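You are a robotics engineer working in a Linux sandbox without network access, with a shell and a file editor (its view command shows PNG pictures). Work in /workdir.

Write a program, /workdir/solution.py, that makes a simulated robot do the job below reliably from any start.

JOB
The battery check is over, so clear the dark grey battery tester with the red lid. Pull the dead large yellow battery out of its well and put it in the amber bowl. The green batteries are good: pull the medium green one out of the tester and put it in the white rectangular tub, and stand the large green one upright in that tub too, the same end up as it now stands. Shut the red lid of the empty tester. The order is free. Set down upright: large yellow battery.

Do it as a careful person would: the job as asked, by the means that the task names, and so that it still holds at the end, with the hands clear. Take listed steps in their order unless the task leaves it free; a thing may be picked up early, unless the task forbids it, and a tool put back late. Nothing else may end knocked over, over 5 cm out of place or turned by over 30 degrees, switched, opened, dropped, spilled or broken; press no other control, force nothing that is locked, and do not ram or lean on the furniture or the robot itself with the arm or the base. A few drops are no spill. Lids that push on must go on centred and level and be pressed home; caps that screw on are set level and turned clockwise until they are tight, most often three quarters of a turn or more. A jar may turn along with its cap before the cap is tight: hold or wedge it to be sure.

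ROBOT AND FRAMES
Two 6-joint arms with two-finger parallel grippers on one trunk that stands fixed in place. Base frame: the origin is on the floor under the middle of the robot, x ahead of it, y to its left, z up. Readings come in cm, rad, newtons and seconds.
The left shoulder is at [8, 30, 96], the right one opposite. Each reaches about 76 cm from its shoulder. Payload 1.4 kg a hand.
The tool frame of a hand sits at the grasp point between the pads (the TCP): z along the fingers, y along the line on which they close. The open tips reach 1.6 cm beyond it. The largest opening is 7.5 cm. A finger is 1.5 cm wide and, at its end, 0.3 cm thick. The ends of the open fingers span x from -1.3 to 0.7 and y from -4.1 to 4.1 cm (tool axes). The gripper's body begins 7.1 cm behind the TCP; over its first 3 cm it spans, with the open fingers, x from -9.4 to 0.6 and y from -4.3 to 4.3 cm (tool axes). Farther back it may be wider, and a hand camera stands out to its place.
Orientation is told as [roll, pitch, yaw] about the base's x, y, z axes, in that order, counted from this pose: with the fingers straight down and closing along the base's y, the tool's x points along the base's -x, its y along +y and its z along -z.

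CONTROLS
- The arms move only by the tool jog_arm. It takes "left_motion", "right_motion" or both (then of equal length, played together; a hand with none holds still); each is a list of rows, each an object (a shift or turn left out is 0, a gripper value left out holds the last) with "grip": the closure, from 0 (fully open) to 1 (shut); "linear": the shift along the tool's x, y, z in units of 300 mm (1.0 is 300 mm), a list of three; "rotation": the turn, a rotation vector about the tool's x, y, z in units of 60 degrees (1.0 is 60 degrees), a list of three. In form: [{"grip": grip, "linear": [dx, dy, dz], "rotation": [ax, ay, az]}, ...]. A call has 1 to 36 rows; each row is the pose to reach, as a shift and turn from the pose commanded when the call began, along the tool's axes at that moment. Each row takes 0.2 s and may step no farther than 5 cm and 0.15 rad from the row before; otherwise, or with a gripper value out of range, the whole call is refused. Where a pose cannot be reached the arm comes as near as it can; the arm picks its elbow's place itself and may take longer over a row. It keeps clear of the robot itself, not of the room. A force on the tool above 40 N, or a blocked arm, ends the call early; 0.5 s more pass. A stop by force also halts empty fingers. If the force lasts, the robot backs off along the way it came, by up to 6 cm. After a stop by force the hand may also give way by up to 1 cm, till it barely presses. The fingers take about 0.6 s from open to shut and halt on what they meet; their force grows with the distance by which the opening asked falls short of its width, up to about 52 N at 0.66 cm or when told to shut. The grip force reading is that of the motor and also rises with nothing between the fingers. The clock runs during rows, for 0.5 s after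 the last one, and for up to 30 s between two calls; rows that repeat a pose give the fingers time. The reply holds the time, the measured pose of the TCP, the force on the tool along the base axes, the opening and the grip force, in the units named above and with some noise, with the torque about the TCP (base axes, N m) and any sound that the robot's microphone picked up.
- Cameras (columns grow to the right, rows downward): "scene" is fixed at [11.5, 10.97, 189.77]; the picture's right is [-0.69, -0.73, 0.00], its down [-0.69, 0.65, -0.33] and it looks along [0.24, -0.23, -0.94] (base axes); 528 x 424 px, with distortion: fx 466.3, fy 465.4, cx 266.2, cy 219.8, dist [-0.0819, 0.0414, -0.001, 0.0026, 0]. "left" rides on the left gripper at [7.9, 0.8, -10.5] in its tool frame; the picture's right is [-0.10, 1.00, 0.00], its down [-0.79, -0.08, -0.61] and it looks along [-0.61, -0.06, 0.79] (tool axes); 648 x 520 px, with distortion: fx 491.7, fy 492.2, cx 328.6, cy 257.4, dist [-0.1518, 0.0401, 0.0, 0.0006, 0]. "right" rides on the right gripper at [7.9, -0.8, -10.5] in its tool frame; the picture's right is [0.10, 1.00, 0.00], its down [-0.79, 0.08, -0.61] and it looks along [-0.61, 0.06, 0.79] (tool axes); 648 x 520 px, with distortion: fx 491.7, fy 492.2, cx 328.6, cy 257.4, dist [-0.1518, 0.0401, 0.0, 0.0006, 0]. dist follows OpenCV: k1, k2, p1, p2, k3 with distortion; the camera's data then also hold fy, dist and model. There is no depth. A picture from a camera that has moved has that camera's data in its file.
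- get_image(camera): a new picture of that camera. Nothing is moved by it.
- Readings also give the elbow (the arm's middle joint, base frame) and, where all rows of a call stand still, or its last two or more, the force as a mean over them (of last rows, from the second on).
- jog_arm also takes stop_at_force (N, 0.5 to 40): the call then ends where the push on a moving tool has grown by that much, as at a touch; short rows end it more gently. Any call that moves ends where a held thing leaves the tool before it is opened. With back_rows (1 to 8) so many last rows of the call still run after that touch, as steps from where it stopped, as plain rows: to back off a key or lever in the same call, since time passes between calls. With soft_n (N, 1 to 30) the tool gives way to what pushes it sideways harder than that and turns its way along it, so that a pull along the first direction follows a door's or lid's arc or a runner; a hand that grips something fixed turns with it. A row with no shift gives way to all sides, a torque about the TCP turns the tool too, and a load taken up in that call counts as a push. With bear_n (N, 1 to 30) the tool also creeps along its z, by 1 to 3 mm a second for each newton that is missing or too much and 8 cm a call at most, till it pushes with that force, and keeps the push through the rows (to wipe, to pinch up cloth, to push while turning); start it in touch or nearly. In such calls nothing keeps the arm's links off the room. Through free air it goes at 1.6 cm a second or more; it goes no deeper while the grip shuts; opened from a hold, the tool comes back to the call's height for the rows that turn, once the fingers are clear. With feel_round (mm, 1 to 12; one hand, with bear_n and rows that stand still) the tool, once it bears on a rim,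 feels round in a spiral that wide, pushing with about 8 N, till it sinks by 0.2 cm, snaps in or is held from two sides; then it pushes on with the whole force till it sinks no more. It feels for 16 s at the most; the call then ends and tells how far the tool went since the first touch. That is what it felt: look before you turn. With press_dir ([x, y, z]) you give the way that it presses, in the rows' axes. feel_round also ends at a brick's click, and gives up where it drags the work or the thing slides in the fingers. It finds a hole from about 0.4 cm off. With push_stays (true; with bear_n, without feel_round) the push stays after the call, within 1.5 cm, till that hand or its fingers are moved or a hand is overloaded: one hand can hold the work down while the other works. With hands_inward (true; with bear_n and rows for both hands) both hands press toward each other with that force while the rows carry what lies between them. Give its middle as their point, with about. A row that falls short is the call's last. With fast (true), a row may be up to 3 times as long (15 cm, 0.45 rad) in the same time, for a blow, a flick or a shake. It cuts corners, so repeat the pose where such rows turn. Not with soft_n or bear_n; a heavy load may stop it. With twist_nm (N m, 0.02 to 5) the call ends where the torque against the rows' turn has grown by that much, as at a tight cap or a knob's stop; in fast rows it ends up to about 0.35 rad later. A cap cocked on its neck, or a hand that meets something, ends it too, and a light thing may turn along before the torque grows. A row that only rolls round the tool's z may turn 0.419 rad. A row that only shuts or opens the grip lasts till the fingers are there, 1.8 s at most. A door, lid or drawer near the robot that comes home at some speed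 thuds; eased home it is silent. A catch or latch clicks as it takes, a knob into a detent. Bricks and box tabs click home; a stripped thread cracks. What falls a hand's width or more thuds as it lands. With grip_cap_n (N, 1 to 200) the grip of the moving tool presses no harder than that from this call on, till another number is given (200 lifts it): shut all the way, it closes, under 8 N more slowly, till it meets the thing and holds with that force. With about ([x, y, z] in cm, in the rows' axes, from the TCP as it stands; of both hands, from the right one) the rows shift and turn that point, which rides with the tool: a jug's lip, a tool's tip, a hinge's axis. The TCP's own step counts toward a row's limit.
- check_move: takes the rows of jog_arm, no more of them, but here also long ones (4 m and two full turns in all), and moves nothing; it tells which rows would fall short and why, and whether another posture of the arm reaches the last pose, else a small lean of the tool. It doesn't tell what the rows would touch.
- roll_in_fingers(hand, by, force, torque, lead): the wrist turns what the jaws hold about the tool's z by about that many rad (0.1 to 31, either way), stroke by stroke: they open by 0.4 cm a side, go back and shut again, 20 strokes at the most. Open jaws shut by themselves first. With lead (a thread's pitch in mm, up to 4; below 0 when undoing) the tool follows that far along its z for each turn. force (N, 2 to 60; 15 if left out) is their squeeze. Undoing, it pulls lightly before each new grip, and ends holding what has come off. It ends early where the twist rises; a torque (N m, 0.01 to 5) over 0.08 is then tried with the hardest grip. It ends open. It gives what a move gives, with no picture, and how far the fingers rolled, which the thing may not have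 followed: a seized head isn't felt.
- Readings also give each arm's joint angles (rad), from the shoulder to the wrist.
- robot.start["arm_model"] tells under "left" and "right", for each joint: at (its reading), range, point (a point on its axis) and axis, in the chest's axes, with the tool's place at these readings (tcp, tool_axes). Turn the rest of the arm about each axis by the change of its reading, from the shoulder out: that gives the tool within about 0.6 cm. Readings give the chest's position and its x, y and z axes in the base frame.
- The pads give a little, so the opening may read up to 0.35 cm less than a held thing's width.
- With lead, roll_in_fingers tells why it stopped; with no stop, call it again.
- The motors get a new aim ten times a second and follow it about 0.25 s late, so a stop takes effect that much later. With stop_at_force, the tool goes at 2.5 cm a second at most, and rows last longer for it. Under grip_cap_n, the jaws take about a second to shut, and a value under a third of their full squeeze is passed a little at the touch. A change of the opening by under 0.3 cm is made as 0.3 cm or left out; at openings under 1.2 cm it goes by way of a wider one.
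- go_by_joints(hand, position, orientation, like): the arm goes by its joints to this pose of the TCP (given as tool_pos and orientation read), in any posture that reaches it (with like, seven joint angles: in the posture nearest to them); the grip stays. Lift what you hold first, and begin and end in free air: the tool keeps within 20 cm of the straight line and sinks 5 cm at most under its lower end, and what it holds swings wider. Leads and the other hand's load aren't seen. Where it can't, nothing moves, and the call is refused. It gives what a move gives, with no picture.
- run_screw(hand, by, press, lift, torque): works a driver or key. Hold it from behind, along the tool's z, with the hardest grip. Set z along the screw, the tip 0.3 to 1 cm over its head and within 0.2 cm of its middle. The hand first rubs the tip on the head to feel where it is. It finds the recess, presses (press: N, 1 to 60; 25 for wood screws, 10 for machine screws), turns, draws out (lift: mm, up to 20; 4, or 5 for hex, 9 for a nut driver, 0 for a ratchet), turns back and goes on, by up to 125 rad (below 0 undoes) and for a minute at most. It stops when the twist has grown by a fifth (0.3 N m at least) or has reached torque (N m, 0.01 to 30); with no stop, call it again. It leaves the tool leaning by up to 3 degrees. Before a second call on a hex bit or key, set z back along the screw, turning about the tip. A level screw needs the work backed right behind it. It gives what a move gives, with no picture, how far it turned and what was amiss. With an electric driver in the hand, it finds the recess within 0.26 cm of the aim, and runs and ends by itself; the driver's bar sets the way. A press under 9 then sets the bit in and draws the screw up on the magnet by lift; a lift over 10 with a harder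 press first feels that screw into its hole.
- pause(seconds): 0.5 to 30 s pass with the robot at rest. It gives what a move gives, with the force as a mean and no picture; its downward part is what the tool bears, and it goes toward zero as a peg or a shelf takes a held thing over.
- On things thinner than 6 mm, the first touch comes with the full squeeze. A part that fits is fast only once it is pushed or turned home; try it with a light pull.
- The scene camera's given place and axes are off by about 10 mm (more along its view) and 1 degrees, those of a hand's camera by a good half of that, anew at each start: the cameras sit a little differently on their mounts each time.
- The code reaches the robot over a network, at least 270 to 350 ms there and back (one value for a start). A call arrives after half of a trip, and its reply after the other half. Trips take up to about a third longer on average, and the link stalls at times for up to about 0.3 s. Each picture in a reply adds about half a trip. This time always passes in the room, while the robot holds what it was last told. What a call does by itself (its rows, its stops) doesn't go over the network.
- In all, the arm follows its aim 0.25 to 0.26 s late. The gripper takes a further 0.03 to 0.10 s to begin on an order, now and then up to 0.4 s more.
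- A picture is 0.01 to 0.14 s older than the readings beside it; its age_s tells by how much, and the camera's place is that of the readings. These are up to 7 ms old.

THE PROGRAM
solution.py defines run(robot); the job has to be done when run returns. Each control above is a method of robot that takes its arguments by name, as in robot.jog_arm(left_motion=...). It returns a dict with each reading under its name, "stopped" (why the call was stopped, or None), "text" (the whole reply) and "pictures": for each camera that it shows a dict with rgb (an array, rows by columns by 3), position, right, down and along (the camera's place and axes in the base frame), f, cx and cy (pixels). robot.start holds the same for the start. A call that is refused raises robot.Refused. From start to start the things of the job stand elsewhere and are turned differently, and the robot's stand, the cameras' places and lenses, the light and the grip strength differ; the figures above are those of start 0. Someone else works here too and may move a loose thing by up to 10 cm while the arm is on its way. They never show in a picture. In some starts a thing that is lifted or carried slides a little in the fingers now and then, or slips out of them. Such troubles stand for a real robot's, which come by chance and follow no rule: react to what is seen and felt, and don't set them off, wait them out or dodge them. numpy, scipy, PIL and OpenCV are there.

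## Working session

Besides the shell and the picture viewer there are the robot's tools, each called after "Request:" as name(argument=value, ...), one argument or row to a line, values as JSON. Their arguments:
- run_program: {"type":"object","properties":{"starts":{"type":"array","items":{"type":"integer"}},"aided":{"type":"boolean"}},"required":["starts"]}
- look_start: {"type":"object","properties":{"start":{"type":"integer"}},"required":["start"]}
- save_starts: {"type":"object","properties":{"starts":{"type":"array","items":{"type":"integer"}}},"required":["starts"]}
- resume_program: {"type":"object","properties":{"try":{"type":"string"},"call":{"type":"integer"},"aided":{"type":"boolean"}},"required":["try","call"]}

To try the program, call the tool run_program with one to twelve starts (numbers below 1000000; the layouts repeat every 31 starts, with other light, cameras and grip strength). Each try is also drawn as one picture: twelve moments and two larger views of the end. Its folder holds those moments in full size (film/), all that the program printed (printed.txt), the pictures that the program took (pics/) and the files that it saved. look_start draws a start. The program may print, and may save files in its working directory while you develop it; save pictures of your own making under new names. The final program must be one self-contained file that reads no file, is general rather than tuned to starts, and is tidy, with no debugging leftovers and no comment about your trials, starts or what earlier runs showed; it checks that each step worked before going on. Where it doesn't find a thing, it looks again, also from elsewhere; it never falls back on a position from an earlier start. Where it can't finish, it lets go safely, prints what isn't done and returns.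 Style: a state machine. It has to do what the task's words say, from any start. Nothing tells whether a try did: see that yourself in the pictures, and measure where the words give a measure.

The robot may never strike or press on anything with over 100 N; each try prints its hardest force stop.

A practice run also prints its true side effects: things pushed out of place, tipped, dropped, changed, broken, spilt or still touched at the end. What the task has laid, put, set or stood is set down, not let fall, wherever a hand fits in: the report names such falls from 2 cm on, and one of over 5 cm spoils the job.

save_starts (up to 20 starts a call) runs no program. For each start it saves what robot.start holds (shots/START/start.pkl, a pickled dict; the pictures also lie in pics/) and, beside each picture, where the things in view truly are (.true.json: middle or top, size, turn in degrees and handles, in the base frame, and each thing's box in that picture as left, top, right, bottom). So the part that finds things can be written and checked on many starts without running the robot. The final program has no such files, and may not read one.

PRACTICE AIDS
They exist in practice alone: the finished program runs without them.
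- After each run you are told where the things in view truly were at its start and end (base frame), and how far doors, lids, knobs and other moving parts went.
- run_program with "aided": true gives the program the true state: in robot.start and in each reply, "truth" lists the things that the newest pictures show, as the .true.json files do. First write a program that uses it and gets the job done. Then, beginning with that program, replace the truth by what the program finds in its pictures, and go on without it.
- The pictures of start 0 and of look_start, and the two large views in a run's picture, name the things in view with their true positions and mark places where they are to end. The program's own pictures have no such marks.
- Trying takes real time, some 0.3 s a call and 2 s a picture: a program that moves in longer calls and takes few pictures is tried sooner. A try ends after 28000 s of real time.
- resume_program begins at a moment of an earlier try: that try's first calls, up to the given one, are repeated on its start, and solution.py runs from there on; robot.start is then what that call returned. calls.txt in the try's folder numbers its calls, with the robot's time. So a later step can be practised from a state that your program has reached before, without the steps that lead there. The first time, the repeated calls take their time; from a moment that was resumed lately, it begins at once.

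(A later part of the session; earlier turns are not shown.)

```bash
cd /workdir && cat mk.sh && wc -l src/* && ./mk.sh final && awk 'length>120' src/* | head && wc -l solution.py && python3 -c "import ast;ast.parse(open('solution.py').read())"
```

```text
#!/bin/sh
# usage: mk.sh [final | extra files...]
cd /workdir
if [ "$1" = final ]; then cat src/[0-9]*.py > solution.py
else cat src/[0-9]*.py "$@" dev/spy.py > solution.py; fi
python3 -m py_compile solution.py && wc -l solution.py
   116 src/10_geometry.py
   240 src/20_arm.py
   306 src/30_vision.py
   314 src/40_things.py
   325 src/50_scene.py
   339 src/60_plan.py
   467 src/70_job.py
  2107 total
2107 solution.py
2107 solution.py
```

```bash
cd /workdir && cat src/70_job.py
```

```text
# ---------------------------------------------------------------- the state machine

class Job:
    """Each state is a method that does its step, checks it and returns the next state."""

    CELL_TRIES, LID_TRIES, ROOM_TRIES, SETBACKS, SURE = 45, 6, 5, 50, 0.7
    LID_FORCES = (14, 21, 27, 33, 38)

    def __init__(self, robot):
        self.hands = [Hand(robot, side) for side in ("left", "right")]
        self.scene = Scene(robot, self.hands)
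        self.cells, self.tester = self.scene.cells, self.scene.tester
        self.planner = Planner(self.hands, self.scene)
        self.hand = self.hands[0]
        self.cell = self.grasp = self.opening = self.place = self.held = None
        self.lid_shut, self.missing, self.inspected, self.tries = False, [], [], Counter()

    def run(self):
        """Go from state to state. Whatever goes wrong in one is told and leads to recovery, or at last to the end."""
        state, setbacks = self.survey, 0
        while state and setbacks < self.SETBACKS + 3:
            try:
                state = state()
            except Exception as setback:
                print(f"{state.__name__}: {setback}")
                setbacks += 1
                state = self.recover if setbacks < self.SETBACKS else self.give_up
        left = [f"the {cell.name} is not set down {'upright ' * cell.upright}in the {cell.home}"
                for cell in self.cells if not self.scene.is_done(cell)]
        left += [] if self.lid_shut else ["the lid is not shut"]
        print("Not done: " + "; ".join(left) if left else "The job is done.")

    # ---- moves that the states share

    def clear_of(self, hand, pose):
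        """A pose drawn back from this one and high enough to travel at."""
        return hand.within_reach(pose.shifted(max(0, COUNTER + 15 - pose.p[2]) * UP - 3 * heading(hand.radial(pose.p))))

    def withdraw(self, hand):
        """Lift the hand from among the things."""
        if hand.goal.p[2] < COUNTER + 9:
            hand.swing(hand.within_reach(hand.goal.shifted(5 * UP - 1.5 * ahead(hand.goal.R))), pace=1.0)
        if hand.goal.p[2] < COUNTER + 14:
            hand.swing(self.clear_of(hand, hand.goal), FULL_OPENING)

    def park(self, *hands):
        """Move hands out of the scene camera's view of the counter."""
        for hand in hands:
            yaw = np.sign(hand.arm.base[1]) * 35 * DEG
            rest = Pose(hand.arm.base * [1, 1, 0] + 24 * heading(yaw) + (COUNTER + 17) * UP, tool_axes(yaw, 30 * DEG))
            if norm(hand.goal.p - rest.p) > 2:
                self.withdraw(hand)
                hand.swing(rest)

    def take(self, hand):
        """Make this the working hand, with the other one out of its way."""
        self.park(*[other for other in self.hands if other is not hand])
        self.hand = hand

    def nearest_hand(self, place):
        return min(self.hands, key=lambda hand: hand.distance(place))

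    def first_of(self, loose):
        """The loose battery that is nearest to its home, unless it has fallen and another stands in its way."""
        cell = max(loose, key=lambda cell: self.scene.home(cell).depth(cell.pose.p))
        for other in self.scene.others(cell):
            in_the_way = on_end(other.pose) and not other.in_well and norm(other.pose.p - cell.pose.p) < 7
            if in_the_way and not on_end(cell.pose) and self.tries["room"] < self.ROOM_TRIES:
                self.tries["room"] += 1
                return other
        return cell

    def travel(self, pose):
        self.withdraw(self.hand)
        self.hand.swing(self.clear_of(self.hand, pose), FULL_OPENING)
        self.hand.swing(pose, pace=2.0)

    def look_at(self, target, best_tilt, turn=0.0):
        """Bring the working hand to where its camera shows the target under the fingertips, tilted much as asked."""
        hand = self.hand
        self.withdraw(hand)
        tilts = np.r_[np.arange(best_tilt, 60 * DEG, 2 * DEG), np.arange(best_tilt, 0, -2 * DEG)]
        for share, tilt in product((1, 0.7, 0.4, 0), tilts):
            axes = tool_axes(hand.radial(target) + share * turn, tilt)
            eye = (COUNTER + 15.5) * UP + axes @ hand.told_mount.p
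            far = (eye[2] - target[2]) * np.tan(tilt + 20 * DEG + 6 * DEG * ramp(tilt, 25 * DEG, 40 * DEG))
            pose = Pose((target - eye - far * ahead(axes)) * [1, 1, 0] + (COUNTER + 15.5) * UP, axes)
            if hand.margin(pose) > 1.6 and (self.tester.pose is None or self.tester.depth(pose.p) < -3):
                hand.swing(pose, FULL_OPENING)
                return hand.look()
        raise Setback("there is no pose to look from")

    def next_turn(self, subject, angle):
        """Count a try. Each one is made from another side than the last."""
        self.tries[subject] += 1
        return (-angle, 0, angle)[self.tries[subject] % 3]

    def holds(self):
        return -0.55 < self.hand.width - self.cell.span(self.grasp.kind) < (0.4 if self.grasp.kind == "ends" else 0.13)

    def shut(self):
        """Close the fingers. They are opened a little and closed again while the battery sticks askew."""
        hand = self.hand
        hand.grip(0)
        for _ in range(3):
            if not self.holds() and self.cell.span(self.grasp.kind) < hand.width < FULL_OPENING - 0.5:
                hand.grip(hand.width + 0.4)
                hand.grip(0)
        if not self.holds():
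            raise Setback(f"the fingers did not close on the {self.cell.name} alone")

    def see_unmoved(self, may_hide):
        """Update the place of the battery that is about to be taken."""
        cell, planned = self.cell, self.cell.pose
        if not self.scene.see_cell(self.hand.look(), cell, may_hide) or has_moved(cell.pose, planned, 2, 25 * DEG):
            raise Setback(f"the {cell.name} has moved")

    def see_held(self):
        """Update how the battery sits in the fingers."""
        if not self.holds():
            raise Setback(f"the {self.cell.name} is not in the fingers")
        view = self.hand.look()
        self.scene.screen(view, self.cell)
        self.held = sight_held(view, self.cell, self.held)

    # ---- states: getting to know the place

    def survey(self):
        """Map the counter with the scene camera."""
        scene, self.cell = self.scene, None
        self.park(*self.hands)
        scene.counter = scene.look()
        self.missing = scene.survey(scene.counter, [scene.bowl, scene.tub, scene.tester])
        return self.look_round if scene.tester in self.missing else self.calibrate

    def look_round(self):
        """Look with the hands for what the scene camera does not show well: the tester first, as it calibrates them."""
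        scene, turn = self.scene, self.next_turn("round", 15 * DEG)
        sought = [self.tester] if self.tester in self.missing else self.missing
        self.missing = [thing for thing in self.missing if thing not in sought]
        for side in (0, 15, 30, -15, -30):
            if sought:
                target = np.array([56, side, COUNTER])
                self.take(self.nearest_hand(target))
                sought = scene.survey(self.look_at(target, 25 * DEG, turn), sought)
        for thing in scene.survey(scene.counter, sought, strictness=0.75):
            if thing.pose is None:
                raise Setback(f"the {thing.NAME} was not found")
        return self.calibrate

    def calibrate(self):
        """Measure the errors of each hand against the tester."""
        scene = self.scene
        for hand in self.hands:
            if not hand.calibrated:
                self.take(hand)
                view = self.look_at(self.tester.pose.outer(Tester.MIDDLE), 40 * DEG, self.next_turn(hand, 12 * DEG))
                hand.grip(4.2)
                hand.mount, found = fit_mount(hand, [view, hand.look()])
                if found < 0.45:
                    raise Setback("the fingers were not found in the picture")
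                view.place()
                seen, found = sight_tester(view, self.tester.model(self.cells), self.tester.pose, 200)
                score, now = scene.find(scene.look(), self.tester)
                if found < 0.55 or (score > Tester.LEAST_SCORE and norm(now.p - self.tester.pose.p) > 1.5):
                    raise Setback("the tester is not where it was")
                hand.calibrate(view, seen, self.tester.pose)
                view.place()
                for cell in self.cells:
                    if cell.pose is None and not self.missing:
                        scene.spot(view, cell)
        return self.look_round if self.missing else self.choose

    def choose(self):
        """Loose batteries come first, since they may stand in the way of those in the tester."""
        todo = [cell for cell in self.cells if not self.scene.is_done(cell) and self.tries[cell] < self.CELL_TRIES]
        self.cell = next((cell for cell in todo if cell.pose is None), None)
        if self.cell:
            return self.search
        if not todo:
            leave_lid = self.lid_shut or self.tries["lid"] >= self.LID_TRIES or any(cell.in_well for cell in self.cells)
            return self.inspect if leave_lid else self.check_lid
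        loose = [cell for cell in todo if not cell.in_well]
        if loose:
            self.cell = self.first_of(loose)
            if self.cell.upright and self.cell.sure_of_ends < self.SURE and not self.scene.is_done(self.cell):
                return self.examine
        plans = [(cell, self.planner.plan(cell, self.hand)) for cell in ([self.cell] if loose else todo)]
        self.cell, grasp = min(plans, key=lambda pair: pair[1].cost if pair[1] else np.inf)
        self.tries[self.cell] += 1 if grasp else 8
        if not grasp:
            raise Setback(f"no hand can take the {self.cell.name}")
        self.take(grasp.hand)
        self.grasp = grasp
        return self.aim

    def search(self):
        """Look where the scene camera shows the battery's colour, in its well, where it was last, and all round."""
        cell, scene = self.cell, self.scene
        turn = self.next_turn(cell, 25 * DEG)
        targets = scene.patches(cell)[:3] + [cell.last_place] * (cell.last_place is not None)
        targets += [self.tester.pose.p + [x, side * y, 0]
                    for x, y in ((-16, 8), (-10, 22), (3, 12)) for side in (-1, 1)]
        for target in targets:
            target = np.r_[target[:2], COUNTER + 2]
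            hands = sorted(self.hands, key=lambda hand: hand.distance(target))
            for hand in [hand for hand, most in zip(hands, (76, 66)) if hand.distance(target) < most]:
                self.take(hand)
                view = self.look_at(target, 20 * DEG, turn)
                if cell.well is not None and self.tester.depth(target) > -2:
                    scene.check_well(view, cell)
                scene.take_stock(view)
                if cell.pose is not None:
                    return self.choose
        self.tries[cell] += 8
        raise Setback(f"the {cell.name} was not found")

    def examine(self):
        """Look at a battery that was lost from the side, until it is clear which end is which."""
        cell = self.cell
        self.tries[cell] += 1
        axis, tilt = cell.pose.R[:, 2], (45 if on_end(cell.pose) else 10) * DEG
        views = [(hand, turn) for hand in self.hands for turn in np.array([-45, -20, 0, 20, 45]) * DEG
                 if hand is self.hand or hand.distance(cell.pose.p) < 66]
        views.sort(key=lambda view: abs(heading(view[0].radial(cell.pose.p) + view[1]) @ axis)
                   + 0.4 * (view[0] is not self.hand) + 0.1 * abs(view[1]))
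        for hand, turn in views[:5]:
            if cell.sure_of_ends < self.SURE:
                self.take(hand)
                if not self.scene.see_cell(self.look_at(cell.pose.p, tilt, turn), cell, may_hide=True):
                    raise Setback(f"the {cell.name} is not where it was")
        cell.sure_of_ends = max(cell.sure_of_ends, self.SURE)
        return self.choose

    # ---- states: moving a battery

    def aim(self):
        """Look at the battery from close by; plan anew if it is not where it was thought to be."""
        cell, planned = self.cell, self.cell.pose
        self.planner.tried.append((planned.p, self.grasp))
        self.travel(self.planner.outlook(cell, self.grasp))
        if not self.scene.see_cell(self.hand.look(), cell, may_hide=True):
            raise Setback(f"the {cell.name} is not where it was")
        if has_moved(cell.pose, planned, 2 if on_end(planned) else 1, 10 * DEG):
            self.planner.tried.pop()
            return self.choose
        self.opening = self.grasp.opening
        before = self.planner.approach(cell, self.grasp)[0]
        self.hand.move(self.hand.within_reach(before.shifted(UP - ahead(before.R))), opening=self.opening)
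        return self.rake if self.grasp.kind == "rake" else self.reach

    def reach(self):
        """Line the fingers up just before the battery, then put them round it."""
        cell, hand, grasp = self.cell, self.hand, self.grasp
        before, grip = self.planner.approach(cell, grasp)
        for _ in range(4):
            hand.move(before, pace=0.6)
            hand.settle()
            self.see_unmoved(may_hide=True)
            before, grip = self.planner.approach(cell, grasp)
            off = without(hand.pose.p - before.p, unit(grip.p - before.p))
            if abs(off @ grasp.axes[:, 1]) < 0.2 and norm(off) < 0.45:
                break
        if norm(off) > 1:
            raise Setback(f"the fingers could not be lined up with the {cell.name}")
        hand.move(grip, pace=0.5)
        if not hand.settle(0.25):
            raise Setback("something is in the way of the fingers")
        if grasp.kind == "top" and not cell.in_well:
            self.see_unmoved(may_hide=False)
        return self.close

    def rake(self):
        """Roll or slide a fallen battery out into the open with the fingertips."""
        cell, hand, push = self.cell, self.hand, self.grasp.push
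        before, touch = self.planner.approach(cell, self.grasp)
        hand.move(before, pace=0.6)
        hand.settle()
        cell.lose(cell.pose.p + push / 2)
        hand.move(touch, pace=0.3)
        hand.move(touch.shifted(push), pace=0.3)
        return self.survey

    def close(self):
        """Grip the battery; the opening tells whether it is in the fingers."""
        held = gripped(self.hand.pose.inverse() @ self.cell.pose, self.grasp.kind)
        self.cell.times_taken += 1
        self.shut()
        self.held, self.place, self.cell.set_down, self.inspected = held, None, False, []
        return self.lift

    def lift(self):
        """Draw the battery straight up, and look at how it sits in the fingers."""
        cell, hand = self.cell, self.hand
        hand.move(hand.within_reach(hand.goal.shifted(3 * UP)), pace=0.5)
        hand.settle(0.4)
        self.see_held()
        cell.in_well = False
        return self.carry if self.place or cell.is_secure(self.held) else self.put_back

    def put_back(self):
        """Set a battery that has slid to the fingertips down where it was taken, to take it anew."""
        print(f"lift: the {self.cell.name} has slid in the fingers")
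        self.let_go()
        return self.survey

    def carry(self):
        """Take the battery over its home, or over a spot from which it can be taken on better.

        The spot is chosen anew if the home has been moved or the battery has shifted in the fingers meanwhile.
        """
        cell, hand, planner, home = self.cell, self.hand, self.planner, self.scene.home(self.cell)
        self.scene.follow(home)
        cost, spot, way = self.place = planner.best_place(cell, hand, self.held, hand.goal.R)
        if spot is None:
            raise Setback(f"there is no spot for the {cell.name}")
        hand.move(*planner.route(cell, hand, self.held, planner.stance(cell, self.held, spot, way)))
        hand.settle(0.4)
        self.see_held()
        moved = spot.is_home and self.scene.follow(home)
        if not moved and planner.place_cost(cell, hand, self.held, spot, way) < cost + 3:
            return self.lower
        self.tries[cell] += 1
        if self.tries[cell] > self.CELL_TRIES:
            raise Setback(f"the {cell.name} could not be brought over a good spot")
        return self.carry

    def lower(self):
        """Lower the battery until it rests on the floor of its spot."""
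        hand, down = self.hand, self.planner.stance(self.cell, self.held, self.place.spot, self.place.way)
        hand.move(down.shifted(Planner.HOVER * UP), pace=1.0)
        hand.settle(0.25)
        if not hand.touch_down(5.6):
            raise Setback(f"the {self.cell.name} met no floor")
        if hand.pose.p[2] > down.p[2] + 2:
            raise Setback(f"the {self.cell.name} met something above the floor")
        return self.release

    def release(self):
        """Take the weight off the battery and open the fingers."""
        cell, hand = self.cell, self.hand
        pose = hand.pose @ self.held
        hand.move(hand.goal.shifted(0.5 * (hand.pose.p[2] - hand.goal.p[2]) * UP))
        self.opening = cell.release_opening(self.held)
        hand.grip(self.opening)
        cell.pose, cell.set_down, self.held = cell.released(pose), True, None
        return self.verify

    def verify(self):
        """Look whether the battery has stayed as it was set down."""
        cell = self.cell
        view = self.look_at(cell.pose.p, 32 * DEG)
        if not self.scene.see_cell(view, cell):
            raise Setback(f"the {cell.name} did not stay as it was set down")
        return self.choose

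    # ---- states: the lid

    def on_tab(self, angle, tilt, hook, above, far=6.17):
        """The pose in which the shut fingers lie on the lid's tab, far from the hinge, and reach on by hook."""
        tester = self.tester
        square = bearing(tester.pose.R[:, 0])
        axes = tool_axes(square + 0.6 * wrap(self.hand.radial(tester.pose.p) - square), tilt)
        return Pose(tester.pose.outer(tester.on_lid(angle, far)) - axes @ [0.65, 0, 1.6 - hook] + above * UP, axes)

    def steepest_tilt(self, least, angle, *place):
        """The least tilt of the tool, from this one on, at which the hand gets to a place on the tab."""
        for tilt in np.arange(least, 90 * DEG, 3 * DEG):
            if self.hand.margin(self.on_tab(angle, tilt, *place)) > 1.2:
                return tilt
        raise Setback("the lid is out of reach")

    def check_lid(self):
        """Measure the lid's angle. Until the catch has taken it, the lid rests a little ajar."""
        tester = self.tester
        self.tries["lid"] += 1
        self.take(self.nearest_hand(tester.pose.p))
        self.scene.see_lid(self.look_at(tester.pose.outer(Tester.MIDDLE), 37 * DEG))
        self.lid_shut = tester.lid < (8 if self.hand.heard_click else 1.5) * DEG
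        self.hand.heard_click = False
        if self.lid_shut or self.tries["lid"] >= self.LID_TRIES:
            return self.choose
        return self.pull_lid if tester.lid > 12 * DEG else self.press_lid

    def pull_lid(self):
        """Hook the fingers over the tab and draw the lid down along its arc."""
        hand, tester = self.hand, self.tester
        tilt = self.steepest_tilt(45 * DEG, tester.lid, 2.2, 2.5)
        low_tilt, bear = self.steepest_tilt(min(tilt, 55 * DEG), 0, 1.8, 2), 1.5 + self.tries["lid"]
        arc = [self.on_tab(share * Tester.LID_OPEN, low_tilt + share * (tilt - low_tilt), 1 + 1.2 * share,
                           -0.8 - (bear - 0.8) * share) for share in np.linspace(tester.lid / Tester.LID_OPEN, 0, 11)]
        over = self.on_tab(tester.lid, tilt, 2.2, 2.5)
        hand.swing(self.clear_of(hand, over.shifted(UP - 4 * ahead(over.R))), 0)
        hand.move(hand.within_reach(over.shifted(UP)), over, pace=1.0)
        hand.settle(0.3)
        tester.lid = Tester.LID_AJAR
        hand.move(*arc, pace=0.6)
        return self.check_lid if hand.heard_click else self.press_lid

    def press_lid(self):
        """Line the fingertips up over the tab, then press harder and harder until the catch clicks."""
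        hand, far = self.hand, 4.5 + 0.08 * self.tries["lid"]
        tilt = self.steepest_tilt(35 * DEG, 0, 0, 3, far)
        over = self.on_tab(0, tilt, 0, 3, far)
        if norm(hand.goal.p - over.p) > 7:
            hand.swing(self.clear_of(hand, over), 0)
        hand.move(over, pace=1.0)
        hand.settle(0.25)
        with suppress(Setback):
            self.scene.see_tester(hand.look())
        for force in self.LID_FORCES:
            hand.move(self.on_tab(0, tilt, 0, 1.6, far), pace=0.6)
            if hand.heard_click or not hand.settle(0.2) or not hand.press(force):
                break
        return self.check_lid

    # ---- states: ending

    def inspect(self):
        """Look once more at all that was set down."""
        scene = self.scene
        self.park(*self.hands)
        scene.survey(scene.look(), [scene.tub, scene.bowl])
        for cell in self.cells:
            if scene.is_done(cell) and cell not in self.inspected:
                self.inspected.append(cell)
                self.take(self.nearest_hand(cell.pose.p))
                if not scene.see_cell(self.look_at(cell.pose.p, 32 * DEG), cell) or not scene.is_done(cell):
                    raise Setback(f"the {cell.name} is no longer in its place")
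        return self.finish

    def finish(self):
        self.park(*self.hands)

    def let_go(self):
        """Open the fingers. A battery that they still hold is first lowered onto what is under it."""
        cell, hand = self.cell, self.hand
        if self.held is not None:
            if self.holds():
                with suppress(Setback):
                    hand.touch_down(20)
                cell.set_down = True
            cell.lose((hand.pose @ self.held).p)
            self.held = None
        elif cell and cell.pose is not None and not on_end(cell.pose) and not self.scene.is_done(cell):
            cell.lose(cell.pose.p)
        if cell and self.opening and hand.width < self.opening:
            hand.grip(self.opening)

    def recover(self):
        """Go on with a battery that is still held; otherwise get clear and take stock."""
        cell, hand = self.cell, self.hand
        if self.held is not None:
            hand.grip(0)
            self.tries[cell] += 2
            if self.holds() and self.tries[cell] < self.CELL_TRIES:
                return self.lift
        self.let_go()
        return self.survey

    def give_up(self):
        self.let_go()
        return self.finish


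def run(robot):
    Job(robot).run()
```

```bash
cd /workdir && cp solution.py dev/final_candidate_3.py && ./mk.sh && ls runs 2>/dev/null | tail -3; ls | head -40; ls -d */*start* 2>/dev/null | sed 's/.*start//' | sort -n | uniq | tr '\n' ' '
```

```text
2222 solution.py
079_start301
079_start302
080_start283
__pycache__
dev
hm.py
mk.sh
mont.py
ov.py
pics
runs
shots
solution.py
src
start0
summ.py
v
zoom.py
0 1 2 3 4 5 6 7 8 9 10 11 12 13 14 15 16 17 19 20 21 22 23 24 31 32 33 34 35 36 37 38 39 40 41 42 43 44 45 46 47 48 49 50 62 63 66 67 68 69 70 71 72 73 74 94 95 96 98 99 116 128 142 186 189 192 195 198 201 204 207 217 218 219 220 221 222 223 224 225 226 227 228 229 230 231 232 233 234 235 236 237 238 239 240 248 251 254 257 260 263 270 279 281 283 285 287 289 291 293 295 297 301 302 
```

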